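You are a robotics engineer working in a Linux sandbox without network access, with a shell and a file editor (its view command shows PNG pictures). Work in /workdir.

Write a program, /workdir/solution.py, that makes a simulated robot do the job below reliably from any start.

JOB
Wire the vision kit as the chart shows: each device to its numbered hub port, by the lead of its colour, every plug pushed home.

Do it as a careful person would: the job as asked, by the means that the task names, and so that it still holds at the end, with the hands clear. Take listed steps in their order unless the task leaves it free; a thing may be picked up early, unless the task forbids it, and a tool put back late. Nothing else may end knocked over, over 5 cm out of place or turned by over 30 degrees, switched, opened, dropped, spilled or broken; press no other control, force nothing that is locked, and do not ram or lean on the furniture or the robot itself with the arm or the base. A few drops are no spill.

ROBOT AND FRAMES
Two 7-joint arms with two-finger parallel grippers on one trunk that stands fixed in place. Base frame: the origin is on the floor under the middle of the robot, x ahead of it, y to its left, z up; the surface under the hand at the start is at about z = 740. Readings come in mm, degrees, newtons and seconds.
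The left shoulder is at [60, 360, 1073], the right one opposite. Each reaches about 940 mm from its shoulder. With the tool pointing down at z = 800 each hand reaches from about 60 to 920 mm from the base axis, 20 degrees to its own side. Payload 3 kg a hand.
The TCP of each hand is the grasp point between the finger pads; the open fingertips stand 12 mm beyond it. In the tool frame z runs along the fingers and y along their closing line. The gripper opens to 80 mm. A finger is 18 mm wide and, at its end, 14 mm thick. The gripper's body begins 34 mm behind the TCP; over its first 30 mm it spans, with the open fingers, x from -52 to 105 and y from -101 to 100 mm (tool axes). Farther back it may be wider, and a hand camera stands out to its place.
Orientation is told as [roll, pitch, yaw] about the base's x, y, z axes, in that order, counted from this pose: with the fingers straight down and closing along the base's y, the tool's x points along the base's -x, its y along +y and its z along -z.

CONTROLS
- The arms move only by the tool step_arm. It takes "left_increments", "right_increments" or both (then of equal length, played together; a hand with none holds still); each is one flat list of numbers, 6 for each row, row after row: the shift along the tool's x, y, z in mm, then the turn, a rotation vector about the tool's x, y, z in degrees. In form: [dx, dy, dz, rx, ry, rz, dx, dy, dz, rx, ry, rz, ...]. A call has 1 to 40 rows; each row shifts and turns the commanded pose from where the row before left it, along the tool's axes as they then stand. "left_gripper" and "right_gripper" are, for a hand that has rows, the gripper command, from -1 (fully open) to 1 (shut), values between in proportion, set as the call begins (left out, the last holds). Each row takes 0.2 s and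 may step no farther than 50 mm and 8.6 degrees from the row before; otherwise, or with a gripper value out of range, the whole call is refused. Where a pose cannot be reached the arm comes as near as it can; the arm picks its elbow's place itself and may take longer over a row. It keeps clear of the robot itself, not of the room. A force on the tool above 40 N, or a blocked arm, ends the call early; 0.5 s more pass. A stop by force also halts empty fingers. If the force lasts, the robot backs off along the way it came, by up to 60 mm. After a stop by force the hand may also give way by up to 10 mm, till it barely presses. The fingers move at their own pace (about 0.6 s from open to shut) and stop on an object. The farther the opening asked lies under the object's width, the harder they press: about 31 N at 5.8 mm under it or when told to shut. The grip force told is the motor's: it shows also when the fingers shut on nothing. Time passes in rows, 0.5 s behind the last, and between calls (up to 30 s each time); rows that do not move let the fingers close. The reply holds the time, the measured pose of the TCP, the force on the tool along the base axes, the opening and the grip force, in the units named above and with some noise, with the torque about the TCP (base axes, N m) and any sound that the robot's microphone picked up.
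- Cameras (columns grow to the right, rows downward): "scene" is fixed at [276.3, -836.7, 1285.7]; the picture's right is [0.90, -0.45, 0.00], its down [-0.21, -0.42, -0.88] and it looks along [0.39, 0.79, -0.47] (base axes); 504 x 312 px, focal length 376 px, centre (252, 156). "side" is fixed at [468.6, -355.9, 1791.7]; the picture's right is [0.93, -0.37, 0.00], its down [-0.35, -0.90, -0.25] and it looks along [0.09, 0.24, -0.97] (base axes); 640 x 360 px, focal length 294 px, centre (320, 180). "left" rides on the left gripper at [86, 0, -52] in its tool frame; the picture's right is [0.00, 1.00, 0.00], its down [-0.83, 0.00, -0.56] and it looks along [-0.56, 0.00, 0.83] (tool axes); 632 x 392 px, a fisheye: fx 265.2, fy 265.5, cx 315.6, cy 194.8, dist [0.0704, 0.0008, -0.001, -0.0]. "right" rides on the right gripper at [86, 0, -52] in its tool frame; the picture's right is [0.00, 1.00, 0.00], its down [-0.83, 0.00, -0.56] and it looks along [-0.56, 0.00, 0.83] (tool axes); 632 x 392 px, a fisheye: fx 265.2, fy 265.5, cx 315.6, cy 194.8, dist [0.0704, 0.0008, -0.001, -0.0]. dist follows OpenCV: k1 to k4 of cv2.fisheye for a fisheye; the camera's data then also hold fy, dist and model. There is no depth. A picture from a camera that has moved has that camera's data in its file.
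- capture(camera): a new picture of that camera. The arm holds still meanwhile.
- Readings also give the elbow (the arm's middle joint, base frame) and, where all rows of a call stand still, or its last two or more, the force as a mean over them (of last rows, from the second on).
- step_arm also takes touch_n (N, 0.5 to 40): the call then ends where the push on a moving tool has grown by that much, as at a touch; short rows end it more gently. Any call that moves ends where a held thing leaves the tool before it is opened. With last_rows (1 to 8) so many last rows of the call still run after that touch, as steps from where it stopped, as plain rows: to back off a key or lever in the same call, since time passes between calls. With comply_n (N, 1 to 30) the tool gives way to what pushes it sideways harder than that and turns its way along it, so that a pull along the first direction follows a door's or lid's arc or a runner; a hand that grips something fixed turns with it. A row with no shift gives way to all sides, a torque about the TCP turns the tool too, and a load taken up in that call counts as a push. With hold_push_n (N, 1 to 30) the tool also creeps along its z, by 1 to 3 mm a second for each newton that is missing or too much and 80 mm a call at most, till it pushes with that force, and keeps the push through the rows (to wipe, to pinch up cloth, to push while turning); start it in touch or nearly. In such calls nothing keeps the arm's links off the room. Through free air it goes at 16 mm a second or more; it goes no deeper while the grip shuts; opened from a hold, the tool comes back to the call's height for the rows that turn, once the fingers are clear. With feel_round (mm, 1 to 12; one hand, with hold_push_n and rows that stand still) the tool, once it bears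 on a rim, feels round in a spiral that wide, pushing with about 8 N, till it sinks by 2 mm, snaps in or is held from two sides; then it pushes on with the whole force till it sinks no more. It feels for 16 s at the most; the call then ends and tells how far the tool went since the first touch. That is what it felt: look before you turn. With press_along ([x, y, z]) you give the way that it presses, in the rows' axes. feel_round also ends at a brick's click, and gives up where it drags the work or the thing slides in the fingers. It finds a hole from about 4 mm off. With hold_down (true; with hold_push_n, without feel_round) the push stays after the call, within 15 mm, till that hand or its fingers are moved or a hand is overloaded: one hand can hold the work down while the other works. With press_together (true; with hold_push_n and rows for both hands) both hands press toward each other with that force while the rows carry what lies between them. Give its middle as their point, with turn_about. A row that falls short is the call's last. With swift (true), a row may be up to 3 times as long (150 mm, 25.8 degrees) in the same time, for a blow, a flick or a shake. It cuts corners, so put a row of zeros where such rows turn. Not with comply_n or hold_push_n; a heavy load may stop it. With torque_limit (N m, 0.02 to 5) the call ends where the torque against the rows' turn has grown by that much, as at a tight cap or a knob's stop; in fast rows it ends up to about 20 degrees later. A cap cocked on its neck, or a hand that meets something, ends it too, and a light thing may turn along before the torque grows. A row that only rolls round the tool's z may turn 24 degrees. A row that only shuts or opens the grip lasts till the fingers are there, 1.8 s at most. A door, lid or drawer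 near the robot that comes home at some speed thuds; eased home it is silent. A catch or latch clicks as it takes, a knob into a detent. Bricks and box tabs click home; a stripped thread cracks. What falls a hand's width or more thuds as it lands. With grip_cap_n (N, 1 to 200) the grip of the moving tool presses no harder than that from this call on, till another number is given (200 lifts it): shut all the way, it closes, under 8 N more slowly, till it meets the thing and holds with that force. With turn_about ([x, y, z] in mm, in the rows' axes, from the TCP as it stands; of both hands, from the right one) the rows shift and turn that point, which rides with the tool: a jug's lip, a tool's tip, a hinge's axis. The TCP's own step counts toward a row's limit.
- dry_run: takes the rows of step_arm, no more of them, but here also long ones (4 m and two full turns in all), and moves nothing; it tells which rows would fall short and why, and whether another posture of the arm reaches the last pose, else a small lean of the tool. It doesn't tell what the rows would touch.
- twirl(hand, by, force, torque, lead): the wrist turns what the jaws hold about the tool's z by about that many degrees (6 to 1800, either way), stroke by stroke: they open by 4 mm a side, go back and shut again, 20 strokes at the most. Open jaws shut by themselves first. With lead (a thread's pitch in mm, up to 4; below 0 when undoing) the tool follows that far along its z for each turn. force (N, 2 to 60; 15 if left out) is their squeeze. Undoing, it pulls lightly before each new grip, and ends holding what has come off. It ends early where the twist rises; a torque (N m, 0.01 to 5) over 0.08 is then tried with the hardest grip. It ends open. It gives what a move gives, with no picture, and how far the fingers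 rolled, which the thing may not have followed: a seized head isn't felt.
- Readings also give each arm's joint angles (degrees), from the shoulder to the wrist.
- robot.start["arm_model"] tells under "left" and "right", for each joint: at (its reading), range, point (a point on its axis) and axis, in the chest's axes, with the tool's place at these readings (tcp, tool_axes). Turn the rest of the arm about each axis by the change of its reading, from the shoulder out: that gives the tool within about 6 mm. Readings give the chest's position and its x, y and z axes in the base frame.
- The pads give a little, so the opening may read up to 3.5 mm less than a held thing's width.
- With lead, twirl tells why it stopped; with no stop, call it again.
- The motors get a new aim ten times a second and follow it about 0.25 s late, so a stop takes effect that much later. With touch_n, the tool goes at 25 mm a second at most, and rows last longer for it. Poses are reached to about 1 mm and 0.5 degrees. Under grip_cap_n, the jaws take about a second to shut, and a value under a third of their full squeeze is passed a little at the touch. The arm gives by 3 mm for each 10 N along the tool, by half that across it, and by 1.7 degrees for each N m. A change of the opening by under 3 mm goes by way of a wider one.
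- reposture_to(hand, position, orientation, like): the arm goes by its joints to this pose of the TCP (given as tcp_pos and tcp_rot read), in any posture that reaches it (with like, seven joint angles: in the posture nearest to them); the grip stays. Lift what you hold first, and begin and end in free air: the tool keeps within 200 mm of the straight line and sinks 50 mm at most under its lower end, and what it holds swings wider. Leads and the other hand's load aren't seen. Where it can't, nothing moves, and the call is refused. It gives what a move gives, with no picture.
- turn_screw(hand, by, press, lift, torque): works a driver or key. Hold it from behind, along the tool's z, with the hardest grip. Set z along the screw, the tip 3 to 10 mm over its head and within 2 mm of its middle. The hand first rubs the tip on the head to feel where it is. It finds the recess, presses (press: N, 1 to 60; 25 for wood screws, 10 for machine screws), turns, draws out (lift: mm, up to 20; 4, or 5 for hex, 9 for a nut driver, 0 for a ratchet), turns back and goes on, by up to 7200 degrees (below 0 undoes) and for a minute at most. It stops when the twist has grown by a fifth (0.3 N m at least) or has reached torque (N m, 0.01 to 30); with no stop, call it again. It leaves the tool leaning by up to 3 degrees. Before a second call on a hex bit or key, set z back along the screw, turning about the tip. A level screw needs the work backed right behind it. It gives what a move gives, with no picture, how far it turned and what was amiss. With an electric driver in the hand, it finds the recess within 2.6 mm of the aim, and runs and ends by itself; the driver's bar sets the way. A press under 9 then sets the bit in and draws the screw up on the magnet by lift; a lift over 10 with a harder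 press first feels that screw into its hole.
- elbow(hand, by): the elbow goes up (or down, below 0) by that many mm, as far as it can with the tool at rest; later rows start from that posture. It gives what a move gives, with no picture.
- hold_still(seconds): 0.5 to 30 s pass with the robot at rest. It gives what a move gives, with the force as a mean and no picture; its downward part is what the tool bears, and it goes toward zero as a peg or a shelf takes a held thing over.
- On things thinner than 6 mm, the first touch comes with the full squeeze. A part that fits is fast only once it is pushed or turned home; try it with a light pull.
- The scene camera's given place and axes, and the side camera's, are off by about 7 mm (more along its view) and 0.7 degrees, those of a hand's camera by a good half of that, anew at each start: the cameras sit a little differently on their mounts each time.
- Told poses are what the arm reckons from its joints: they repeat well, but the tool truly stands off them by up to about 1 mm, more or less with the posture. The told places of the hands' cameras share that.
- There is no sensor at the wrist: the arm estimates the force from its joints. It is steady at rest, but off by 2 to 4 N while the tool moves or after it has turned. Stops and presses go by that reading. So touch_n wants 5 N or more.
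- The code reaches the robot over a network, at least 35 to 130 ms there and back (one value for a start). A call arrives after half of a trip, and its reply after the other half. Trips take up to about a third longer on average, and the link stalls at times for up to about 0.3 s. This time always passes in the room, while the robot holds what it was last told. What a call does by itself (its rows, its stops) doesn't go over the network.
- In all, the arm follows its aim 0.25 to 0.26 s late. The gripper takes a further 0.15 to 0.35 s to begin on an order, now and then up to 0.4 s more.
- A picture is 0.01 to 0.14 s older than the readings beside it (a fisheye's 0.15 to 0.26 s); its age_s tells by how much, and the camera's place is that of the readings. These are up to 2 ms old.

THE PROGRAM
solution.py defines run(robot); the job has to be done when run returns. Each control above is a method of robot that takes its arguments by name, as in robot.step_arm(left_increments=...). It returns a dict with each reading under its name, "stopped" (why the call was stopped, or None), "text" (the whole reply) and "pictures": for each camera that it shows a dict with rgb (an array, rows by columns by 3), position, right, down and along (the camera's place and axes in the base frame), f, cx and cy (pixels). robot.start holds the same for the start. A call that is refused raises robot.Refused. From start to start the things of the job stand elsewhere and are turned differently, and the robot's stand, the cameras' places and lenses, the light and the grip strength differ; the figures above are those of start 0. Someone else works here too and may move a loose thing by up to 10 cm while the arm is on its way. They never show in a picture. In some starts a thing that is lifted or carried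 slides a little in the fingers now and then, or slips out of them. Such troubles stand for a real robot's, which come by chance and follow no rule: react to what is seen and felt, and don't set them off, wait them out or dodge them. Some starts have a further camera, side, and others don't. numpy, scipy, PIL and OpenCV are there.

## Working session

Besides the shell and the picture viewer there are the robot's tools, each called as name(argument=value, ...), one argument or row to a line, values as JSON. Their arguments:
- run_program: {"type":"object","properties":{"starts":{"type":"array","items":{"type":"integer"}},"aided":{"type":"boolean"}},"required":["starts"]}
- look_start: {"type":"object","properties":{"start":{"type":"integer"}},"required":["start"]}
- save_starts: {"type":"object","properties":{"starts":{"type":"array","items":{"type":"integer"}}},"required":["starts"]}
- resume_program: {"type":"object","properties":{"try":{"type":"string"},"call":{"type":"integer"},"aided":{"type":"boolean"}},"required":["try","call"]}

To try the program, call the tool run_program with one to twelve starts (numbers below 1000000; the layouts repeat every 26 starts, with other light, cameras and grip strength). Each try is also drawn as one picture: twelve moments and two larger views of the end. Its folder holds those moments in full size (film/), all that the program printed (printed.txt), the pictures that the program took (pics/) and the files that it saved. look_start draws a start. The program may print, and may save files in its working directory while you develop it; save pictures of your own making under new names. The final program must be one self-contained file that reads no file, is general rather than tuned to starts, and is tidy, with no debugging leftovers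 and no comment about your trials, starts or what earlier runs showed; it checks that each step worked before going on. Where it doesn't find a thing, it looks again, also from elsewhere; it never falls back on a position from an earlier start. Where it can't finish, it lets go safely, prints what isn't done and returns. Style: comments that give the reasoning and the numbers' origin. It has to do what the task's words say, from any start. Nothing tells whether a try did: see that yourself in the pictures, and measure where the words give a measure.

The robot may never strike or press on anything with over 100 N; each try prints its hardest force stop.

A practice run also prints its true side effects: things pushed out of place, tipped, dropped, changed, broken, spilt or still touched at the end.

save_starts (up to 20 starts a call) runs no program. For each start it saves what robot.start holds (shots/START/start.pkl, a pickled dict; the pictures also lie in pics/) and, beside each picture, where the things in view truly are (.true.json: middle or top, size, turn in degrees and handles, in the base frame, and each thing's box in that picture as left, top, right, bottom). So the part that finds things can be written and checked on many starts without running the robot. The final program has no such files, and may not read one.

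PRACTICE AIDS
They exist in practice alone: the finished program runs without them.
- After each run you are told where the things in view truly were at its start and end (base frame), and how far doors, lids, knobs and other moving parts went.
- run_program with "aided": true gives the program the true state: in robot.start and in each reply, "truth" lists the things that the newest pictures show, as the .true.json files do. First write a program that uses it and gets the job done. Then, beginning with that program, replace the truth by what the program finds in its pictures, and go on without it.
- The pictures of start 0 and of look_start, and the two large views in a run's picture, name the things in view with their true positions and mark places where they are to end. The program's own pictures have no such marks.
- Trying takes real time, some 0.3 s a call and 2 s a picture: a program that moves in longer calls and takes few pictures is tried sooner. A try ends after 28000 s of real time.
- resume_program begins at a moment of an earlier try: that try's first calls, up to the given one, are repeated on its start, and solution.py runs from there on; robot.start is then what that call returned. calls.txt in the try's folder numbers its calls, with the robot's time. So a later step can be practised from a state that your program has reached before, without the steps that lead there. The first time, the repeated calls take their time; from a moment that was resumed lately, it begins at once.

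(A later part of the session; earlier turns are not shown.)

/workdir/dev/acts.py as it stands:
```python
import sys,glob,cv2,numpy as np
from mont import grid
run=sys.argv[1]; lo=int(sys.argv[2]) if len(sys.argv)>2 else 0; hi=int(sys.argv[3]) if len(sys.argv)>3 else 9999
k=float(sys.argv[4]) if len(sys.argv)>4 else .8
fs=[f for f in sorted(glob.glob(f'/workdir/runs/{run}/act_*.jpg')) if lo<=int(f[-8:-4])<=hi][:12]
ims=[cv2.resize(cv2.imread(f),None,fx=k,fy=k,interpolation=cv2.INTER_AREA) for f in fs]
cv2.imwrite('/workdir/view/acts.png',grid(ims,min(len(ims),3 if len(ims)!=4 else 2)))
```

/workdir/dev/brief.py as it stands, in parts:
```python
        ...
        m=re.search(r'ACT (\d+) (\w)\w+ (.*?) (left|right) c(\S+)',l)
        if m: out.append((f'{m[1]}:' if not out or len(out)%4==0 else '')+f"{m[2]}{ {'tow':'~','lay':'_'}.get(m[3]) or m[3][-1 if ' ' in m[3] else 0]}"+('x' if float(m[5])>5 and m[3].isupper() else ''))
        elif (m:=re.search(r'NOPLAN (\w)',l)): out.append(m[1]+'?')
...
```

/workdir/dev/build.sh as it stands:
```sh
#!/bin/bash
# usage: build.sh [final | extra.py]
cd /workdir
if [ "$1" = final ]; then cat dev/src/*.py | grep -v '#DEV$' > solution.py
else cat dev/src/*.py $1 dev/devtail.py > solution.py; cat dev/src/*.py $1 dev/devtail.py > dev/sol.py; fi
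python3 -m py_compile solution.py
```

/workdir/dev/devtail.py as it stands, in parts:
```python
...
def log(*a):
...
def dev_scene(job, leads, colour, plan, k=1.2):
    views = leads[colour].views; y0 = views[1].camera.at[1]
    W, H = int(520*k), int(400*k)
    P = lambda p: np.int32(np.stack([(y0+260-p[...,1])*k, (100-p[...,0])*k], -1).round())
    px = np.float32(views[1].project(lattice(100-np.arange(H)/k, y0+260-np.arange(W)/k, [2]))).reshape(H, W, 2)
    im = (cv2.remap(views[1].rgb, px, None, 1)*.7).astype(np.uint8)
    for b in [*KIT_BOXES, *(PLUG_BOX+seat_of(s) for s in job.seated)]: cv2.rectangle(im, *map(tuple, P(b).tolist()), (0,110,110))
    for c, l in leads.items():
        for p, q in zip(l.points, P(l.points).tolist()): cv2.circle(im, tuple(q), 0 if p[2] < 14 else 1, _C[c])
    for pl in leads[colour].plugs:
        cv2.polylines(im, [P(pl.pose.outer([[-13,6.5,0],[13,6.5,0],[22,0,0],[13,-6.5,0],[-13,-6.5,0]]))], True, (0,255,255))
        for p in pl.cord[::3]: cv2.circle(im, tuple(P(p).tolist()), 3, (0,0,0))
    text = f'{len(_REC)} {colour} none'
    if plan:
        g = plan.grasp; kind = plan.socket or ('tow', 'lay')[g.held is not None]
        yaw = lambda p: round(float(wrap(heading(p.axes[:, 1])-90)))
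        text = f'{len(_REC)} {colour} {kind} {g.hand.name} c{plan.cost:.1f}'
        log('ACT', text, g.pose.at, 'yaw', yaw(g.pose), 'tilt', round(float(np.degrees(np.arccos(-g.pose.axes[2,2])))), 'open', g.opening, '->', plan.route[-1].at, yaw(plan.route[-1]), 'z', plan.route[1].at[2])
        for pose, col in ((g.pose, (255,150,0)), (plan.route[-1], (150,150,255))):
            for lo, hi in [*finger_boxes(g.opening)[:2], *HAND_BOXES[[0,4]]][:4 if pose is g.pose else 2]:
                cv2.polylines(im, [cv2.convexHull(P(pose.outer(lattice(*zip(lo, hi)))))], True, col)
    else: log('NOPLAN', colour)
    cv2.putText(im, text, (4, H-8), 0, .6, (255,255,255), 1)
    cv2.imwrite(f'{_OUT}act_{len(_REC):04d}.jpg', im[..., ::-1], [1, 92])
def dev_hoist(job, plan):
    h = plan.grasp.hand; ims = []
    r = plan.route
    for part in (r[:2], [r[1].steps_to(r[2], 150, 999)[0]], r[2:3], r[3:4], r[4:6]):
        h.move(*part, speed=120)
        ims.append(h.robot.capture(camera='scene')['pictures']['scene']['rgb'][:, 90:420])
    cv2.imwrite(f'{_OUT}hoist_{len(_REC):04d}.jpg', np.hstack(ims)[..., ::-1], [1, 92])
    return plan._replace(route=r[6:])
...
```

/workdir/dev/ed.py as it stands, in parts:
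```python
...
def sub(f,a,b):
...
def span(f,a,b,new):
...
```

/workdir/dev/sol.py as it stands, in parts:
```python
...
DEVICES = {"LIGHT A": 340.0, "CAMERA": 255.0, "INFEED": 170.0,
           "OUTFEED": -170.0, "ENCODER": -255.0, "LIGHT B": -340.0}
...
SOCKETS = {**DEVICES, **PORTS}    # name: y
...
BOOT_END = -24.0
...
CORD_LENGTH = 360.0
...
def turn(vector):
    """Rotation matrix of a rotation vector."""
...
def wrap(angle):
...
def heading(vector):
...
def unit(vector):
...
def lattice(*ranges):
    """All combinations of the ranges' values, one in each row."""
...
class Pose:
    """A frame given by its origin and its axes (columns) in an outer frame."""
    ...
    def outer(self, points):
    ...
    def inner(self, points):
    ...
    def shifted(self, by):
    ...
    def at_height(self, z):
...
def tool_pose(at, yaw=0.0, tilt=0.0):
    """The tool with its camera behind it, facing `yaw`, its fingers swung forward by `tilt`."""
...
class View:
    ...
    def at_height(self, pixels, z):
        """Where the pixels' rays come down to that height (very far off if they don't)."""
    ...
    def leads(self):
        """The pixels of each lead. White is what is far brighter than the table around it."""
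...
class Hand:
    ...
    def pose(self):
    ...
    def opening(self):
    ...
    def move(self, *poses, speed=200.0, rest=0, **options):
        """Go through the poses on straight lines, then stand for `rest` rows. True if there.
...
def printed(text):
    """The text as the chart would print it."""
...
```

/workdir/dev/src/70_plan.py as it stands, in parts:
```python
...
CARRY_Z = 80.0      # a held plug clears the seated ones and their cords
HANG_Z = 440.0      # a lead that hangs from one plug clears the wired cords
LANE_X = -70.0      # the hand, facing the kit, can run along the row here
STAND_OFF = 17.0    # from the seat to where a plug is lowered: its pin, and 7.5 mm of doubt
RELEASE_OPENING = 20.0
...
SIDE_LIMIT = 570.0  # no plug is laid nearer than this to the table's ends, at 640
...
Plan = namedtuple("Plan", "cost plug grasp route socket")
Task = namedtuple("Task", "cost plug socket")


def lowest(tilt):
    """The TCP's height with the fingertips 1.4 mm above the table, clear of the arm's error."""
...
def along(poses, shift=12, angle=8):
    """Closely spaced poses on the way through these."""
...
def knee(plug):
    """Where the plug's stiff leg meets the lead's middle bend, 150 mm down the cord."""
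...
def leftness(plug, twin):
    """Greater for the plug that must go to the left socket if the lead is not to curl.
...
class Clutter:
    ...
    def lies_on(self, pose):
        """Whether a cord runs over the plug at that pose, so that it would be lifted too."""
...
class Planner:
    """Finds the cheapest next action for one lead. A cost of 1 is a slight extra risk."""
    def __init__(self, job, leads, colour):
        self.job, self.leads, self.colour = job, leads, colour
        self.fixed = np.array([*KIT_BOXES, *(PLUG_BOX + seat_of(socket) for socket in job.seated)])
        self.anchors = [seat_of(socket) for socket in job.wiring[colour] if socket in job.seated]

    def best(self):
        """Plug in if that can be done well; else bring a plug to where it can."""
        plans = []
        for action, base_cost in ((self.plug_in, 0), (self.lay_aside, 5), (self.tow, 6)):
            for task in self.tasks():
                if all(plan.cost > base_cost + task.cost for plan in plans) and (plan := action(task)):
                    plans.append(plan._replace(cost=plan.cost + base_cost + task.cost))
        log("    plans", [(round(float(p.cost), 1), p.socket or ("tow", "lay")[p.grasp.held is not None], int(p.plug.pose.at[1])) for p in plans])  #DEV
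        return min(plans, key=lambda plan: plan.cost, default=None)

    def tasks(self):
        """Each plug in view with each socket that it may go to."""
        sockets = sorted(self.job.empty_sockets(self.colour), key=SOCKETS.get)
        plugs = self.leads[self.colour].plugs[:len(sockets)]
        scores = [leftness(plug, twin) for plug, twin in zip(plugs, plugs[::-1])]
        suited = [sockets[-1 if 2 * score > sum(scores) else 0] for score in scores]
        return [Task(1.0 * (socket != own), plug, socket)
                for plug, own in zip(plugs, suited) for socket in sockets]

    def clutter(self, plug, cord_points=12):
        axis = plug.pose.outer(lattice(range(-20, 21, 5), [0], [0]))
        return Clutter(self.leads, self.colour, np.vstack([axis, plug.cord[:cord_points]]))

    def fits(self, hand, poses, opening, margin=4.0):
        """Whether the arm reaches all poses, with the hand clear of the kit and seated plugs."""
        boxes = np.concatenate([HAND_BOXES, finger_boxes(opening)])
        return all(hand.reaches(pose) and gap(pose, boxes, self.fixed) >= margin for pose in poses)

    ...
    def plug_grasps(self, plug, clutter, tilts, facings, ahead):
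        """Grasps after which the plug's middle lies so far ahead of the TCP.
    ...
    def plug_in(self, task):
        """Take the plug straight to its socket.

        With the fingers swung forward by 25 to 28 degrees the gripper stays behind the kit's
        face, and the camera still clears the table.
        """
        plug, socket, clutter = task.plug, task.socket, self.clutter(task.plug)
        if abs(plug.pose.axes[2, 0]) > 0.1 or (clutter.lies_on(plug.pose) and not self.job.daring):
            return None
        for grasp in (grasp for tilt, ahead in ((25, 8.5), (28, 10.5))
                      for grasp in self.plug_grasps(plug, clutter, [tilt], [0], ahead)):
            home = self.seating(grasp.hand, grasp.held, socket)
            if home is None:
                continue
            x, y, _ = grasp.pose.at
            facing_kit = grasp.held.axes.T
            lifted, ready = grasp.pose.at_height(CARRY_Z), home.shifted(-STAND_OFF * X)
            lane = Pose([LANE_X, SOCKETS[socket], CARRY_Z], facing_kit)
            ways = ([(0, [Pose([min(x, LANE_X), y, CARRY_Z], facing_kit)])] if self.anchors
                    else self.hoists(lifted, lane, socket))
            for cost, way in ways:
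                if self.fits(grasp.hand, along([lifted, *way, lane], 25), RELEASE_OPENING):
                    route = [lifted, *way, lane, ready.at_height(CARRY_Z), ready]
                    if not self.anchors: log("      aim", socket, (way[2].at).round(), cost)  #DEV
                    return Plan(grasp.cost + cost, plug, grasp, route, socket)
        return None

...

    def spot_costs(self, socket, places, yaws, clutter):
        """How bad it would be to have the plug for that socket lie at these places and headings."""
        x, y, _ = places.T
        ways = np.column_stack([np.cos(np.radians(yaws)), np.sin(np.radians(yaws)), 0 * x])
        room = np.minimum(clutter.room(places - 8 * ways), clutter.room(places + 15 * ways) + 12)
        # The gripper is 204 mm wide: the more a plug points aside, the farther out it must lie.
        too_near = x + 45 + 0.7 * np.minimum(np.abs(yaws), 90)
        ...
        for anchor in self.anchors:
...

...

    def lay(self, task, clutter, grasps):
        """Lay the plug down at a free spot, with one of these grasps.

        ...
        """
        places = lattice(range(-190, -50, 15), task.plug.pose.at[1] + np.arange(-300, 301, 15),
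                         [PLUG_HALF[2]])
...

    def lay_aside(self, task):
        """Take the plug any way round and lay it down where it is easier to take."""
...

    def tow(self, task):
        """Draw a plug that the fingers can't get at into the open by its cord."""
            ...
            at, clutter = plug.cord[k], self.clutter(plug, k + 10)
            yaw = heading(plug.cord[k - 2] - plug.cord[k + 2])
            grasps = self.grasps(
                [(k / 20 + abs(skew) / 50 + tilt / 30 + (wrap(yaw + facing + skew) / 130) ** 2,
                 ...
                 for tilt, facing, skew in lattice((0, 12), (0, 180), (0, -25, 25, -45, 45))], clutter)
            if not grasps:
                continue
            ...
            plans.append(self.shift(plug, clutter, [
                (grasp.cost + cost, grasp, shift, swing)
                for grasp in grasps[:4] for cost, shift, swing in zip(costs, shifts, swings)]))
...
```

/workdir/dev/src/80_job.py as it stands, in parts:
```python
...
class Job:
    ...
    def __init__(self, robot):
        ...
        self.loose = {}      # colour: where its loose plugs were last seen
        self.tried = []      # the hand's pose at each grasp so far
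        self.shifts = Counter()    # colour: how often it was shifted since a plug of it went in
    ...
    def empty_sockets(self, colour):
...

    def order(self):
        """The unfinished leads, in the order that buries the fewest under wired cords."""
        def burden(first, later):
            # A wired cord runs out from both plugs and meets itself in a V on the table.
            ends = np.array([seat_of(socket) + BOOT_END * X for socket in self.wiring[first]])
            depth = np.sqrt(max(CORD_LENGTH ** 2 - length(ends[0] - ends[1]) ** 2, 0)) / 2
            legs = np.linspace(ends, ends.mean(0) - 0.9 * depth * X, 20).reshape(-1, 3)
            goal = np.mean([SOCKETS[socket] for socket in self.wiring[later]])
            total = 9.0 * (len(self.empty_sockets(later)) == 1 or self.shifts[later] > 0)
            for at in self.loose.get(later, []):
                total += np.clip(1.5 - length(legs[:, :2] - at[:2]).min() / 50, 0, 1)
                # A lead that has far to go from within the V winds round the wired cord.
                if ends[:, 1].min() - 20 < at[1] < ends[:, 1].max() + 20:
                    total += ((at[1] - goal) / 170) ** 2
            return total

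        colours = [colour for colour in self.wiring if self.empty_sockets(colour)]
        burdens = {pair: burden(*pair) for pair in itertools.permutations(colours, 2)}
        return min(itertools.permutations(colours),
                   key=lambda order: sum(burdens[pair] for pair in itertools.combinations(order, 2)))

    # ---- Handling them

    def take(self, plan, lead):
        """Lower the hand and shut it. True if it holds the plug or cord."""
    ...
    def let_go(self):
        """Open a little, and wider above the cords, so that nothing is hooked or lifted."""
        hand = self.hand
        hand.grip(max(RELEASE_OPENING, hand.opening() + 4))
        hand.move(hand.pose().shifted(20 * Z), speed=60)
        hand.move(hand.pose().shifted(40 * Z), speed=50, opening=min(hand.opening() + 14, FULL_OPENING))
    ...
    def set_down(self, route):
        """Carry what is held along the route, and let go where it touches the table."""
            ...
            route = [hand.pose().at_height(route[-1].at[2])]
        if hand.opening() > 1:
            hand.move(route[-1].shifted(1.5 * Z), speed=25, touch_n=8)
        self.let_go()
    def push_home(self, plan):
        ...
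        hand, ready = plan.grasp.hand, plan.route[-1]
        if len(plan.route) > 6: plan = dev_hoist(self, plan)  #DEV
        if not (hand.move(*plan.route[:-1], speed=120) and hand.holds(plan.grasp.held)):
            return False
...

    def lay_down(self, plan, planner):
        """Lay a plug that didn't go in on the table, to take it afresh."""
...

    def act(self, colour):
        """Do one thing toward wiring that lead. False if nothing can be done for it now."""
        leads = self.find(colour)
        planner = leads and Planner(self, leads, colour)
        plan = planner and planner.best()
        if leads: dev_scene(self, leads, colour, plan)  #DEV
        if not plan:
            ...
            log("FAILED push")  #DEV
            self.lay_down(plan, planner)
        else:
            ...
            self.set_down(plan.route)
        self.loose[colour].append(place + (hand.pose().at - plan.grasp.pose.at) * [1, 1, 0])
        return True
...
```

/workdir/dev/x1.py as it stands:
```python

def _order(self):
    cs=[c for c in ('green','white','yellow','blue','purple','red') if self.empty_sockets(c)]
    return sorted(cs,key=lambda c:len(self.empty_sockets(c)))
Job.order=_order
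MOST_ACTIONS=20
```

View /workdir/view/a.png

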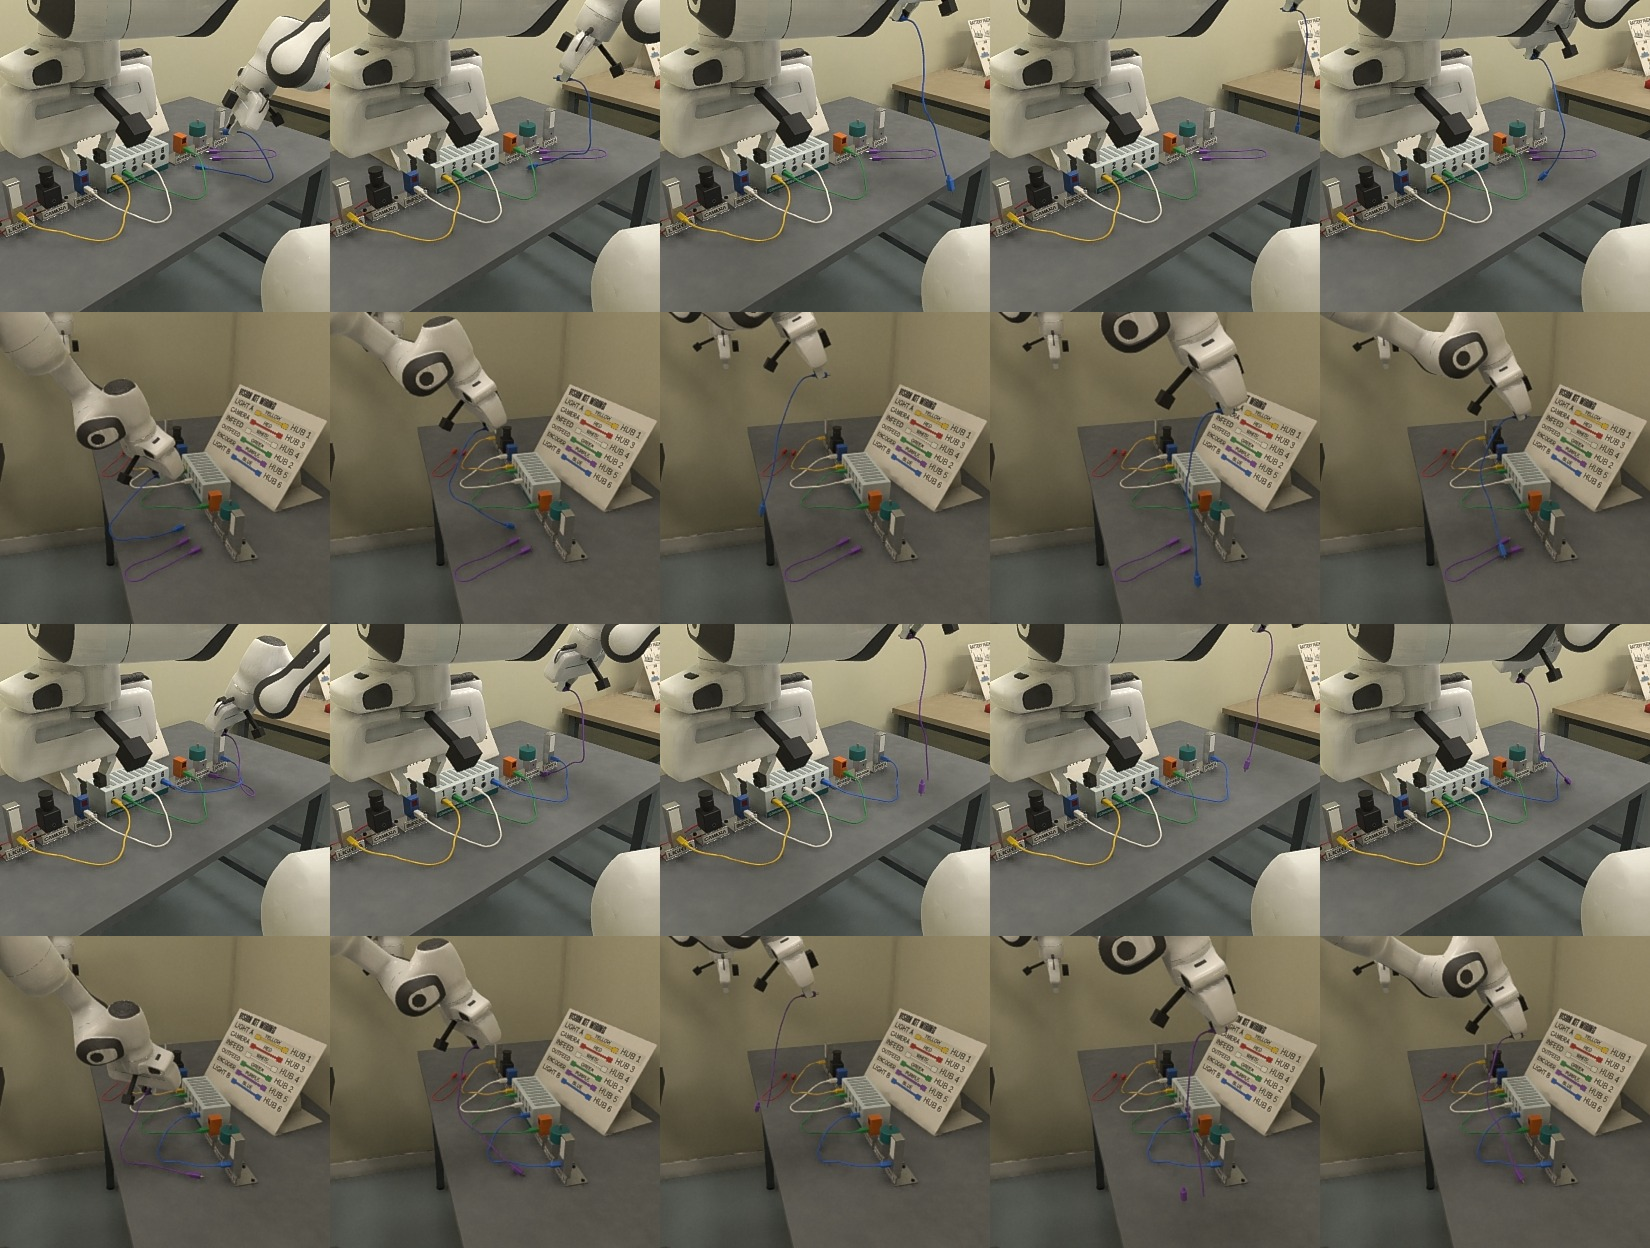

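```bash
cd /workdir/dev; cat > twins.py <<'E'
import sys,re,glob,os,ast
rows=[]
for d in sorted(glob.glob(f'/workdir/runs/{sys.argv[1]}_start*')):
    f=d+'/log.txt'
    if not os.path.exists(f): f=d+'/printed.txt'
    L=open(f).read().split('\n'); done=set(); seen={}
    pend=None
    for l in L:
        m=re.match(r'\[\d+ \d+s\]     (red|yellow|green|blue|purple|white) (\[.*?\]) \[',l)
        if m:
            ps=[]
            for p in sorted(ast.literal_eval(m[2]),reverse=True):
                if p[0]>.6 and all(abs(p[1]-q[0])+abs(p[2]-q[1])>11 for q in ps): ps.append((p[1],p[2],p[4]))
            seen[m[1]]=ps
        m=re.search(r'ACT (\d+) (\w+) (.*?) (left|right) c(\S+) \[(.*?)\]',l)
        if m:
            if pend and pend[1]==m[2]: rows.append((pend[1],pend[2],d[-2:],pend[0],pend[3],pend[4],'->',seen[m[2]][:1],m[3],m[5]))
            pend=None
            if m[3].isupper() and m[2] not in done:
                done.add(m[2]); pend=(m[1],m[2],m[3],[round(float(x)) for x in m[6].split()[:2]],seen[m[2]])
for r in sorted(rows):
    if len(sys.argv)<3 or r[0] in sys.argv[2:]: print(*r)
E
python3 twins.py 012 red purple green
```

```text
green HUB 2 t5 565 [-82, 208] [(-74, 206, -15), (-175, 121, -30)] -> [(-176, 120, -33)] tow 7.5
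green HUB 2 t6 198 [-99, 476] [(-97, 484, 76), (-112, 151, 0)] -> [(-114, 135, -28)] OUTFEED 0.4
green HUB 2 t7 389 [-132, 246] [(-129, 254, 71), (-131, -44, -59)] -> [(-138, -30, -43)] OUTFEED 2.3
green OUTFEED 10 56 [-192, 101] [(-183, 102, 6), (-188, 149, 6)] -> [(-181, 109, 91)] HUB 2 0.9
green OUTFEED 11 172 [-174, 131] [(-170, 139, 67), (-214, 161, 65)] -> [(-196, 136, 106)] HUB 2 1.1
green OUTFEED 12 426 [-117, -40] [(-109, -41, -4), (-147, 139, 66)] -> [(-144, 130, 98)] tow 10.1
green OUTFEED t1 201 [-149, 137] [(-144, 144, 55), (-184, 171, 56)] -> [(-166, 114, 89)] HUB 2 0.9
green OUTFEED t2 256 [-34, 184] [(-101, 441, 71), (-24, 183, -6)] -> [(-142, 74, 73)] tow 14.4
green OUTFEED t3 96 [-37, 191] [(-26, 193, 14), (-39, 240, 14)] -> [(-112, 124, 72)] tow 13.5
green OUTFEED t4 82 [-36, 165] [(-25, 165, 1), (-31, 212, 2)] -> [(-47, 151, 64)] HUB 2 2.3
green OUTFEED t8 488 [-130, 246] [(-122, 246, 0), (-137, 450, 49)] -> [(-194, 82, 74)] tow 12.5
green OUTFEED t9 206 [-35, 165] [(-30, 169, 38), (-59, 207, 38)] -> [(-107, 138, 74)] tow 13.3
purple ENCODER 10 356 [-48, -304] [(-44, -299, 51), (-81, -268, 50)] -> [(-53, -266, -36)] tow 7.2
purple ENCODER 11 55 [-101, -304] [(-94, -299, 38), (-124, -261, 39)] -> [(-124, -261, 39)] tow 7.4
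purple ENCODER t1 55 [-76, -321] [(-68, -317, 27), (-90, -274, 27)] -> [(-48, -269, -38)] tow 11.3
purple ENCODER t2 55 [-81, -296] [(-73, -292, 28), (-95, -252, 30)] -> [(-93, -249, 23)] tow 7.8
purple ENCODER t5 97 [-90, -315] [(-82, -312, 22), (-100, -267, 24)] -> [(-43, -266, -37)] tow 8.8
purple ENCODER t7 98 [-80, -305] [(-72, -302, 23), (-91, -257, 23)] -> [(-75, -253, -15)] tow 9.0
purple ENCODER t8 168 [-78, -290] [(-48, -241, 11), (-71, -287, 21)] -> [(-39, -238, 0)] tow 8.2
purple HUB 5 12 113 [-71, -296] [(-28, -320, 52), (-66, -290, 51)] -> [(-34, -301, -46)] ENCODER 1.5
purple HUB 5 t3 878 [-59, -258] [(-17, -281, 55), (-56, -254, 55)] -> [(-20, -278, -28)] tow 8.1
purple HUB 5 t4 585 [-40, -199] [(-30, -251, 5), (-32, -200, -3)] -> [(-26, -251, -21)] ENCODER 0.1
purple HUB 5 t9 55 [-74, -292] [(-37, -324, 39), (-67, -287, 39)] -> [(-42, -304, -52)] ENCODER 1.4
red CAMERA 10 257 [-96, 443] [(-86, 447, 22), (-105, 296, -17)] -> [(-62, 287, 41)] tow 8.4
red CAMERA t4 297 [-225, 27] [(-226, 34, 99)] -> [(-227, 34, 99)] lay 7.6
red HUB 3 11 268 [-85, 346] [(-82, 350, 53), (-120, 379, 53)] -> [(-118, 301, 77)] CAMERA 0.7
red HUB 3 12 620 [-131, 320] [(-62, 460, 11), (-123, 317, -24)] -> [(-126, 218, 63)] CAMERA 0.6
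red HUB 3 t1 245 [-108, 303] [(-100, 306, 18), (-115, 351, 18)] -> [(-117, 298, 76)] CAMERA 0.4
red HUB 3 t2 554 [-130, 344] [(-126, 351, 57), (-196, 365, 56)] -> [(-173, 294, 90)] CAMERA 1.5
red HUB 3 t3 829 [-56, 374] [(-49, 373, -7), (-137, 521, 11)] -> [(-158, 304, 53)] CAMERA 0.2
red HUB 3 t5 962 [-183, 191] [(-109, 205, 39), (-184, 199, 96)] -> [(-136, 151, 89)] tow 10.6
red HUB 3 t6 396 [-238, 270] [(-196, 325, 8), (-230, 273, 16)] -> [(-188, 288, 92)] CAMERA 0.6
red HUB 3 t7 614 [-177, 327] [(-168, 327, -1), (-173, 375, 0)] -> [(-162, 296, 88)] CAMERA 0.6
red HUB 3 t8 732 [-51, 387] [(-43, 389, 15), (-162, 558, 74)] -> [(-157, 295, 86)] CAMERA 2.5
red HUB 3 t9 420 [-203, 291] [(-195, 293, 13), (-206, 339, 13)] -> [(-191, 288, 94)] CAMERA 0.7
```

```bash
cd /workdir/dev; cp -r src src_013; cat ed.py; cat > e1.py <<'E'
from ed import *
f='src/70_plan.py'
sub(f,'''HANG_Z = 440.0      # a lead that hangs from one plug clears the wired cords
LANE_X = -70.0      # the hand, facing the kit, can run along the row here
''','''AISLE_X = -70.0     # the hand, facing the kit, can run along the row here
LANE_X = -105.0     # sorted plugs lie here, where the hand has room to turn to them
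LANE_WIDTH = 155.0  # three lanes fit between the hub and either end of the table
''')
sub(f,'''Task = namedtuple("Task", "cost plug socket")
''','''Task = namedtuple("Task", "plug socket")


def lane_of(device):
    """The y at which a lead waits to be wired: a little farther out than its device."""
    return np.sign(DEVICES[device]) * (200 + LANE_WIDTH * (abs(DEVICES[device]) - 170) / 85)
''')
span(f,'    def best(self):','    def clutter(self','''    def best(self):
        """Sort the lead, or plug it in, if that can be done well; else make room for it."""
        ends, tasks = self.leads[self.colour].plugs, self.tasks()
        if self.anchors:
            actions = [(0, self.plug_in, tasks), (5, self.lay, tasks), (6, self.tow, tasks)]
        elif self.colour in self.job.sorted:
            actions = [(0, self.plug_in, tasks), (4, self.lay, tasks), (6, self.sort, ends),
                       (7, self.tow, tasks)]
        else:
            actions = [(0, self.sort, ends), (5, self.draw_out, ends), (7, self.lay, tasks),
                       (8, self.tow, tasks)]
        plans = []
        for base_cost, action, subjects in actions:
            if all(plan.cost > base_cost for plan in plans):
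                plans += [plan._replace(cost=plan.cost + base_cost)
                          for plan in map(action, subjects) if plan]
        log("    plans", [(round(float(p.cost), 1), dev_kind(p), int(p.plug.pose.at[1])) for p in plans])  #DEV
        return min(plans, key=lambda plan: plan.cost, default=None)

    def tasks(self):
        """The plug that is to go in next, with its socket: the hub's comes first."""
        sockets = self.job.empty_sockets(self.colour)
        plugs = self.leads[self.colour].plugs[:len(sockets)]
        outward = [np.sign(self.lane) * leftness(plug, twin) for plug, twin in zip(plugs, plugs[::-1])]
        return [Task(plugs[np.argmin(outward)], sockets[-1])]

''')
sub(f,'''        self.anchors = [seat_of''','''        self.lane = lane_of(job.wiring[colour][0])
        self.anchors = [seat_of''')
span(f,'''            lane = Pose([LANE_X''','    def spot_costs','''            way = [lifted, Pose([min(x, AISLE_X), y, CARRY_Z], facing_kit),
                   Pose([AISLE_X, SOCKETS[socket], CARRY_Z], facing_kit)]
            if self.fits(grasp.hand, along(way, 25), RELEASE_OPENING):
                return Plan(grasp.cost, plug, grasp, [*way, ready.at_height(CARRY_Z), ready], socket)
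        return None

    def cord_grasps(self, plug, k, clutter):
        """Grasps of the cord at its k-th point behind the plug."""
        at, yaw = plug.cord[k], heading(plug.cord[k - 2] - plug.cord[k + 2])
        return self.grasps(
            [(abs(skew) / 50 + tilt / 30 + (wrap(yaw + facing + skew) / 130) ** 2,
              tool_pose([*at[:2], max(lowest(tilt), at[2])], yaw + facing + skew, tilt),
              18 + 0.3 * abs(skew), None)
             for tilt, facing, skew in lattice((0, 12), (0, 180), (0, -25, 25, -45, 45))], clutter)

    def sort(self, plug):
        """Lift the whole lead near its middle, and lay it in its lane with the plugs forward.

        Dragged there, it would hook the others. The hand draws back as it comes down, so that
        both legs trail.
        """
        options = []
        for k in range(18, min(len(plug.cord) - 2, 35), 2):
            options += [(grasp.cost + abs(k - 27) / 6, k, grasp)
                        for grasp in self.cord_grasps(plug, k, self.clutter(plug, k + 6))]
        for cost, k, grasp in sorted(options, key=lambda option: option[0]):
            straight = min(k, 26)    # the bend begins 130 mm behind the boot
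            swing = -heading(plug.cord[straight - 12] - plug.cord[straight])
            goal = Pose([LANE_X + BOOT_END - 5 * min(k, 29), self.lane, grasp.pose.at[2]],
                        turn(swing * Z) @ grasp.pose.axes)
            hanging = CORD_LENGTH - 5 * k
            above = Pose([LANE_X - 25, self.lane, hanging + 60], goal.axes)
            route = [grasp.pose.at_height(hanging + 60), above, above.at_height(hanging),
                     goal.at_height(hanging / 2), goal.at_height(30), goal]
            if self.fits(grasp.hand, along(route, 25), RELEASE_OPENING):
                return Plan(cost, plug, grasp, route, None)
        return None

''')
span(f,'    def lay(self, task, clutter, grasps):','        places = lattice(range(-190','''    def any_grasps(self, plug, clutter):
        """A choice of grasps any way round, for a plug that is only to be shifted."""
        if abs(plug.pose.axes[2, 0]) > 0.6 or (clutter.lies_on(plug.pose) and not self.job.daring):
            return []
        grasps = self.plug_grasps(plug, clutter, [12, 25, 0], [0, 180], 4.0)
        return grasps[::len(grasps) // 8 + 1]

    def draw_out(self, plug):
        """Pull a lead forward by its plug, from behind the row or over the table's edge."""
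        clutter, forward = self.clutter(plug), unit(plug.pose.axes[:, 0] * [1, 1, 0])
        shifts = [(abs(aside) / 20 + (170 - way) / 50, way * turn(aside * Z) @ forward)
                  for way, aside in lattice(range(80, 171, 30), (0, -20, 20))]
        return self.shift(plug, clutter, [
            (grasp.cost / 2 + cost, grasp, shift, 0) for grasp in self.any_grasps(plug, clutter)
            for cost, shift in shifts if abs((plug.pose.at + shift)[1]) < SIDE_LIMIT])

    def lay(self, task):
        """Lay the plug down where it is easier to take.

        However it is let go, a plug comes to point away from its knee, and one that is pushed
        toward the knee springs back.
        """
        clutter = self.clutter(task.plug)
        grasps = self.any_grasps(task.plug, clutter)
''')
span(f,'    def lay_aside(self','    def tow(self','')
span(f,'''            yaw = heading(plug.cord[k - 2] - plug.cord[k + 2])
            grasps''','            if not grasps:','''            grasps = self.cord_grasps(plug, k, clutter)
''')
sub(f,'''                (grasp.cost + cost, grasp, shift, swing)''','''                (grasp.cost + cost + k / 20, grasp, shift, swing)''')
f='src/80_job.py'
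sub(f,'''        self.tried = [] ''','''        self.sorted = set()  # colours of the leads that have come to their lanes
        self.tried = [] ''')
span(f,'    def order(self):','    # ---- Handling','''    def order(self):
        """The unfinished leads, the most urgent first.

        The lanes are filled from the free ends of the table inward. Then the leads are wired
        from the hub outward, so that no wired cord comes to lie on a loose plug.
        """
        def rank(colour):
            lane = lane_of(self.wiring[colour][0])
            if colour in self.sorted:
                return len(self.empty_sockets(colour)), abs(lane), lane
            return 0, -abs(lane), -max((abs(at[1] - lane) for at in self.loose[colour]), default=0)

        return sorted(filter(self.empty_sockets, self.wiring), key=rank)

    def in_lane(self, lead):
        """Whether both plugs lie well before the kit, and their legs within the lead's lane."""
        lane = lane_of(self.wiring[lead.colour][0])
        return len(lead.plugs) == 2 and all(
            plug.pose.at[0] < -60 and abs(at[1] - lane) < LANE_WIDTH / 2 + 10
            for plug in lead.plugs for at in (plug.pose.at, knee(plug)))

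''')
sub(f,'''        if len(plan.route) > 6: plan = dev_hoist(self, plan)  #DEV
''','')
sub(f,'''        hand = self.hand
        if not hand.move(*route[:-1], speed=90):''','''        hand = self.hand
        if len(route) == 6 and DEV_FILM: route = dev_hoist(hand, route)  #DEV
        if not hand.move(*route[:-1], speed=90):''')
sub(f,'''        if hand.opening() > 1:
            hand.move(route[-1]''','''        log("    carried", hand.opening())  #DEV
        if hand.opening() > 1:
            hand.move(route[-1]''')
span(f,'    def lay_down(self','    def act(self','''    def put_back(self, plan):
        """Lay a plug that didn't go in where it came from, to take it afresh."""
        hand = plan.grasp.hand
        back = hand.pose().shifted(-20 * X)
        self.set_down([back, back.at_height(CARRY_Z), plan.route[1], plan.route[0], plan.grasp.pose])

''')
sub(f,'''        planner = leads and Planner(self, leads, colour)
        plan = planner and planner.best()
''','''        if leads and colour not in self.sorted and (self.in_lane(leads[colour]) or self.shifts[colour] > 4):
            dev_scene(self, leads, colour, None)  #DEV
            self.sorted.add(colour)
            self.shifts[colour] = 0
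            return True
        plan = leads and Planner(self, leads, colour).best()
''')
sub(f,'self.lay_down(plan, planner)','self.put_back(plan)')
sub(f,'''        self.loose[colour].append(place + (hand.pose().at - plan.grasp.pose.at) * [1, 1, 0])''','''        self.loose[colour] = [hand.pose().outer(plan.grasp.pose.inner(place)) * [1, 1, 0]]''')
f='devtail.py'
span(f,'def dev_hoist','_OUT = ','''DEV_FILM = globals().get('DEV_FILM', False)
def dev_kind(p):
    return p.socket or ('sort' if len(p.route) == 6 else ('tow', 'lay')[p.grasp.held is not None])
def dev_hoist(h, r):
    ims = []
    for part in r[:4]:
        h.move(part, speed=90)
        ims.append(h.robot.capture(camera='scene')['pictures']['scene']['rgb'][:, 50:460])
    cv2.imwrite(f'{_OUT}hoist_{len(_REC):04d}.jpg', np.hstack(ims)[..., ::-1], [1, 92])
    return r[4:]
''')
sub(f,"plan.socket or ('tow', 'lay')[g.held is not None]","dev_kind(plan)")
sub('brief.py',"'lay':'_'","'lay':'_','sort':'^'")
E
python3 e1.py && echo "DEV_FILM=True
MOST_ACTIONS=14" > x1.py && ./build.sh dev/x1.py && grep -n "LANE_X" src/*.py
```

```text
D='/workdir/dev/src/'
def sub(f,a,b):
    t=open(D+f).read(); assert t.count(a)==1,(f,a,t.count(a)); open(D+f,'w').write(t.replace(a,b))
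def span(f,a,b,new):
    t=open(D+f).read(); i=t.index(a); j=t.index(b,i+1) if b else len(t); open(D+f,'w').write(t[:i]+new+t[j:])Traceback (most recent call last):
  File "/workdir/dev/e1.py", line 3, in <module>
    sub(f,'''HANG_Z = 440.0      # a lead that hangs from one plug clears the wired cords
    ~~~^^^^^^^^^^^^^^^^^^^^^^^^^^^^^^^^^^^^^^^^^^^^^^^^^^^^^^^^^^^^^^^^^^^^^^^^^^^^^^^^^^
    LANE_X = -70.0      # the hand, facing the kit, can run along the row here
    ^^^^^^^^^^^^^^^^^^^^^^^^^^^^^^^^^^^^^^^^^^^^^^^^^^^^^^^^^^^^^^^^^^^^^^^^^^
    ...<2 lines>...
    LANE_WIDTH = 155.0  # three lanes fit between the hub and either end of the table
    ^^^^^^^^^^^^^^^^^^^^^^^^^^^^^^^^^^^^^^^^^^^^^^^^^^^^^^^^^^^^^^^^^^^^^^^^^^^^^^^^^
    ''')
    ^^^^
  File "/workdir/dev/ed.py", line 3, in sub
    t=open(D+f).read(); assert t.count(a)==1,(f,a,t.count(a)); open(D+f,'w').write(t.replace(a,b))
      ~~~~^^^^^
FileNotFoundError: [Errno 2] No such file or directory: '/workdir/dev/src/src/70_plan.py'
```

```bash
cd /workdir/dev; sed -i "s#f='src/#f='#; s#f='devtail.py'#f='../devtail.py'#; s#sub('brief.py'#sub('../brief.py'#" e1.py; python3 e1.py && echo "DEV_FILM=True
MOST_ACTIONS=14" > x1.py && ./build.sh dev/x1.py && grep -n "LANE_X" src/*.py
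```

```text
src/70_plan.py:7:LANE_X = -105.0     # sorted plugs lie here, where the hand has room to turn to them
src/70_plan.py:235:            goal = Pose([LANE_X + BOOT_END - 5 * min(k, 29), self.lane, grasp.pose.at[2]],
src/70_plan.py:238:            above = Pose([LANE_X - 25, self.lane, hanging + 60], goal.axes)
```

run_program(
  starts=[5,11,4],
  aided=true,
)

```text
start 5: the program ran to its end; ended at 424 s after 302 calls; force stops 0; side effects: none; picture: runs/014_start5/film.png
truly, at the start (base frame, mm): yellow lead middle [603.0, 30.0, 743.0]; yellow plug middle [713.0, 72.0, 746.0], turned -81.0 degrees; yellow plug middle [720.0, 24.0, 746.0], turned -81.0 degrees; red lead middle [591.0, 174.0, 743.0]; red plug middle [627.0, 287.0, 746.0], turned -30.0 degrees; red plug middle [669.0, 263.0, 746.0], turned -30.0 degrees; white lead middle [648.0, -145.0, 743.0]; white plug middle [720.0, -52.0, 746.0], turned -50.0 degrees; white plug middle [751.0, -88.0, 746.0], turned -50.0 degrees; green lead middle [658.0, 65.0, 746.0]; green plug middle [699.0, 173.0, 746.0], turned -27.0 degrees; green plug middle [742.0, 151.0, 746.0], turned -27.0 degrees; purple lead middle [591.0, -384.0, 743.0]; purple plug middle [689.0, -317.0, 747.0], turned -66.0 degrees; purple plug middle [707.0, -361.0, 746.0], turned -68.0 degrees; blue lead middle [676.0, -268.0, 743.0]
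truly, at the end (base frame, mm): yellow lead middle [561.0, 473.0, 745.0]; yellow plug middle [678.0, 479.0, 746.0], turned 93.0 degrees; yellow plug middle [656.0, 418.0, 746.0], turned 58.0 degrees; red lead middle [558.0, 309.0, 744.0]; red plug middle [666.0, 335.0, 747.0], turned 99.0 degrees; red plug middle [674.0, 309.0, 746.0], turned 84.0 degrees; white lead middle [567.0, 177.0, 758.0]; white plug middle [680.0, 133.0, 747.0], turned 78.0 degrees; white plug middle [621.0, 146.0, 747.0], turned 34.0 degrees; green lead middle [561.0, -242.0, 743.0]; green plug middle [663.0, -277.0, 746.0], turned -105.0 degrees; green plug middle [679.0, -250.0, 746.0], turned -86.0 degrees; purple lead middle [553.0, -397.0, 743.0]; purple plug middle [654.0, -398.0, 746.0], turned -95.0 degrees; purple plug middle [680.0, -414.0, 746.0], turned -99.0 degrees; blue lead middle [561.0, -550.0, 753.0]
Stopped: too many attempts failed
Not done: yellow plug in LIGHT A, yellow plug in HUB 1, red plug in CAMERA, red plug in HUB 3, white plug in INFEED, white plug in HUB 4, green plug in OUTFEED, green plug in HUB 2, purple plug in ENCODER, purple plug in HUB 5, blue plug in LIGHT B, blue plug in HUB 6

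start 11: the program ran to its end; ended at 416 s after 289 calls; force stops 0; side effects: none; picture: runs/014_start11/film.png
truly, at the start (base frame, mm): yellow lead middle [618.0, -45.0, 744.0]; yellow plug middle [709.0, 31.0, 746.0], turned -63.0 degrees; yellow plug middle [731.0, -12.0, 746.0], turned -63.0 degrees; red lead middle [618.0, 172.0, 743.0]; red plug middle [668.0, 279.0, 746.0], turned -37.0 degrees; red plug middle [707.0, 250.0, 746.0], turned -37.0 degrees; white lead middle [662.0, -229.0, 743.0]; white plug middle [678.0, -113.0, 746.0], turned -20.0 degrees; white plug middle [723.0, -129.0, 746.0], turned -20.0 degrees; green lead middle [549.0, -56.0, 743.0]; green plug middle [576.0, 60.0, 746.0], turned -25.0 degrees; green plug middle [619.0, 39.0, 747.0], turned -24.0 degrees; purple lead middle [591.0, -451.0, 743.0]; purple plug middle [667.0, -361.0, 746.0], turned -52.0 degrees; purple plug middle [696.0, -399.0, 746.0], turned -52.0 degrees; blue lead middle [667.0, -333.0, 743.0]
truly, at the end (base frame, mm): yellow lead middle [557.0, 397.0, 747.0]; yellow plug middle [675.0, 414.0, 746.0], turned 120.0 degrees; yellow plug middle [644.0, 452.0, 750.0], turned 81.0 degrees; red lead middle [559.0, 258.0, 744.0]; red plug middle [665.0, 230.0, 746.0], turned -92.0 degrees; red plug middle [679.0, 256.0, 746.0], turned -94.0 degrees; white lead middle [560.0, 106.0, 745.0]; white plug middle [679.0, 109.0, 746.0], turned 90.0 degrees; white plug middle [666.0, 79.0, 747.0], turned 78.0 degrees; green lead middle [697.0, -161.0, 773.0]; green plug middle [776.0, -49.0, 786.0], turned 91.0 degrees; green plug middle [776.0, -270.0, 785.0], turned 90.0 degrees; purple lead middle [558.0, -442.0, 743.0]; purple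 plug middle [662.0, -470.0, 746.0], turned -103.0 degrees; purple plug middle [678.0, -440.0, 746.0], turned -92.0 degrees; blue lead middle [561.0, -583.0, 744.0]
Stopped: too many attempts failed
Not done: yellow plug in LIGHT A, yellow plug in HUB 1, red plug in CAMERA, red plug in HUB 3, white plug in INFEED, white plug in HUB 4, purple plug in ENCODER, purple plug in HUB 5, blue plug in LIGHT B, blue plug in HUB 6

start 4: the program ran to its end; ended at 425 s after 283 calls; force stops 0; side effects: none; picture: runs/014_start4/film.png
truly, at the start (base frame, mm): yellow lead middle [624.0, -43.0, 743.0]; yellow plug middle [687.0, 56.0, 746.0], turned -45.0 degrees; yellow plug middle [722.0, 22.0, 746.0], turned -45.0 degrees; red lead middle [709.0, 179.0, 743.0]; red plug middle [733.0, 295.0, 746.0], turned -23.0 degrees; red plug middle [777.0, 275.0, 746.0], turned -23.0 degrees; white lead middle [630.0, -153.0, 743.0]; white plug middle [688.0, -51.0, 746.0], turned -42.0 degrees; white plug middle [724.0, -83.0, 746.0], turned -42.0 degrees; green lead middle [646.0, 134.0, 744.0]; green plug middle [759.0, 162.0, 747.0], turned -88.0 degrees; green plug middle [764.0, 115.0, 747.0], turned -89.0 degrees; purple lead middle [644.0, -284.0, 744.0]; purple plug middle [759.0, -252.0, 747.0], turned -86.0 degrees; purple plug middle [759.0, -301.0, 746.0], turned -85.0 degrees; blue lead middle [664.0, -257.0, 744.0]
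truly, at the end (base frame, mm): yellow lead middle [561.0, 470.0, 745.0]; yellow plug middle [679.0, 478.0, 746.0], turned 93.0 degrees; yellow plug middle [668.0, 446.0, 747.0], turned 80.0 degrees; red lead middle [571.0, 307.0, 743.0]; red plug middle [680.0, 360.0, 746.0], turned -69.0 degrees; red plug middle [679.0, 337.0, 746.0], turned -72.0 degrees; white lead middle [559.0, 159.0, 753.0]; white plug middle [682.0, 164.0, 746.0], turned -150.0 degrees; white plug middle [664.0, 144.0, 746.0], turned 170.0 degrees; green lead middle [658.0, -53.0, 759.0]; green plug middle [776.0, 1.0, 785.0], turned 90.0 degrees; green plug middle [658.0, -189.0, 746.0], turned 2.0 degrees; purple lead middle [583.0, -390.0, 753.0]; purple plug middle [697.0, -375.0, 746.0], turned -132.0 degrees; purple plug middle [697.0, -391.0, 746.0], turned -31.0 degrees; blue lead middle [564.0, -552.0, 745.0]
Stopped: too many attempts failed
Not done: yellow plug in LIGHT A, yellow plug in HUB 1, red plug in CAMERA, red plug in HUB 3, white plug in INFEED, white plug in HUB 4, green plug in OUTFEED, purple plug in ENCODER, purple plug in HUB 5, blue plug in LIGHT B, blue plug in HUB 6
```

```bash
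cd /workdir/dev; python3 brief.py 014_start{5,11,4}; python3 acts.py 014_start4 0 600 0.66; cd ../runs; python3 -c "
import cv2,numpy as np,glob
f=sorted(glob.glob('014_start11/hoist*'))
a=[cv2.imread(f)[30:290] for f in f[:6]]
cv2.imwrite('/workdir/view/a.png',np.vstack(a))
"; grep -hE "ACT|grip|carried" 014_start11/log.txt | cut -c1-140
```

```text
014_start5 56:y^ b^ y? b? 121:p^ r^ p? r? 186:g^ w^ g? w^ 270:w^ w^ [FAILED take]
014_start11 55:y^ b^ b? y? 121:p^ r^ p? r? 186:g^ w^ g? w? 251:g2 gO
014_start4 56:y^ b^ y? b? 121:p_ p^ r^ p? r? g^ w^ g? w? g2
[55 74s] ACT 55 yellow sort left c1.2 [-175.8   24.8   13.4] yaw 31 tilt 0 open 18.0 -> [-239.   510.    13.4] 2 z 310.0
[61 89s]     grip 2.5 33.3 [ 0.7  0.7 -0.4] [-1.8  0.8 -0.1]
[70 105s]     carried 2.5
[82 119s] ACT 82 blue sort right c0.3 [-180.5 -234.6   13.4] yaw 42 tilt 0 open 18.0 -> [-259.  -510.    13.4] 21 z 290.0
[87 128s]     grip 3.0 32.6 [-0.1 -0.7  0.4] [-0.8 -1.  -0.4]
[96 141s]     carried 3.0
[121 170s] ACT 121 purple sort right c0.3 [-219.4 -403.4   13.4] yaw 43 tilt 0 open 18.0 -> [-269.  -355.    13.4] 5 z 280.0
[126 180s]     grip 2.8 32.4 [ 0.4  0.3 -0. ] [ 0.1  0.2 -0.4]
[135 192s]     carried 2.5
[147 206s] ACT 147 red sort left c0.3 [-180.3  218.9   13.4] yaw 44 tilt 0 open 18.0 -> [-269.   355.    13.4] -9 z 280.0
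[152 216s]     grip 3.0 33.5 [ 0.1 -0.1  0.2] [1.2 0.5 2. ]
[161 228s]     carried 2.8
[186 258s] ACT 186 green sort right c0.6 [-239.1  -28.2   13.4] yaw 38 tilt 0 open 18.0 -> [-269.  -200.    13.4] -10 z 280.0
[192 273s]     grip 2.8 33.3 [ 0.2  0.8 -0.3] [-0.1 -2.2 -0.5]
[201 286s]     carried 2.8
[212 298s] ACT 212 white sort right c0.5 [-166.3 -155.6   13.4] yaw 69 tilt 0 open 18.0 -> [-259.   200.    13.4] 1 z 290.0
[217 307s]     grip 3.0 32.5 [-0.1 -0.8  0.6] [-0.2  1.9  1.3]
[226 322s]     carried 2.8
[251 353s] ACT 251 green HUB 2 right c0.2 [-153.  -171.5   16.1] yaw 48 tilt 25 open 26.0 -> [-38.5  51.   54.6] 0 z 80.0
[256 361s]     grip 12.2 33.0 [ 0.1 -0.3 -0.7] [-0.1  2.1  0.5]
[276 390s] ACT 276 green OUTFEED right c0.6 [-142.3 -127.2   16.1] yaw -78 tilt 25 open 31.04 -> [ -38.5 -170.    54.6] 0 z 80.0
[281 400s]     grip 12.2 32.8 [-0.3 -0.4 -0.7] [-1.2  2.9  2.7]
```

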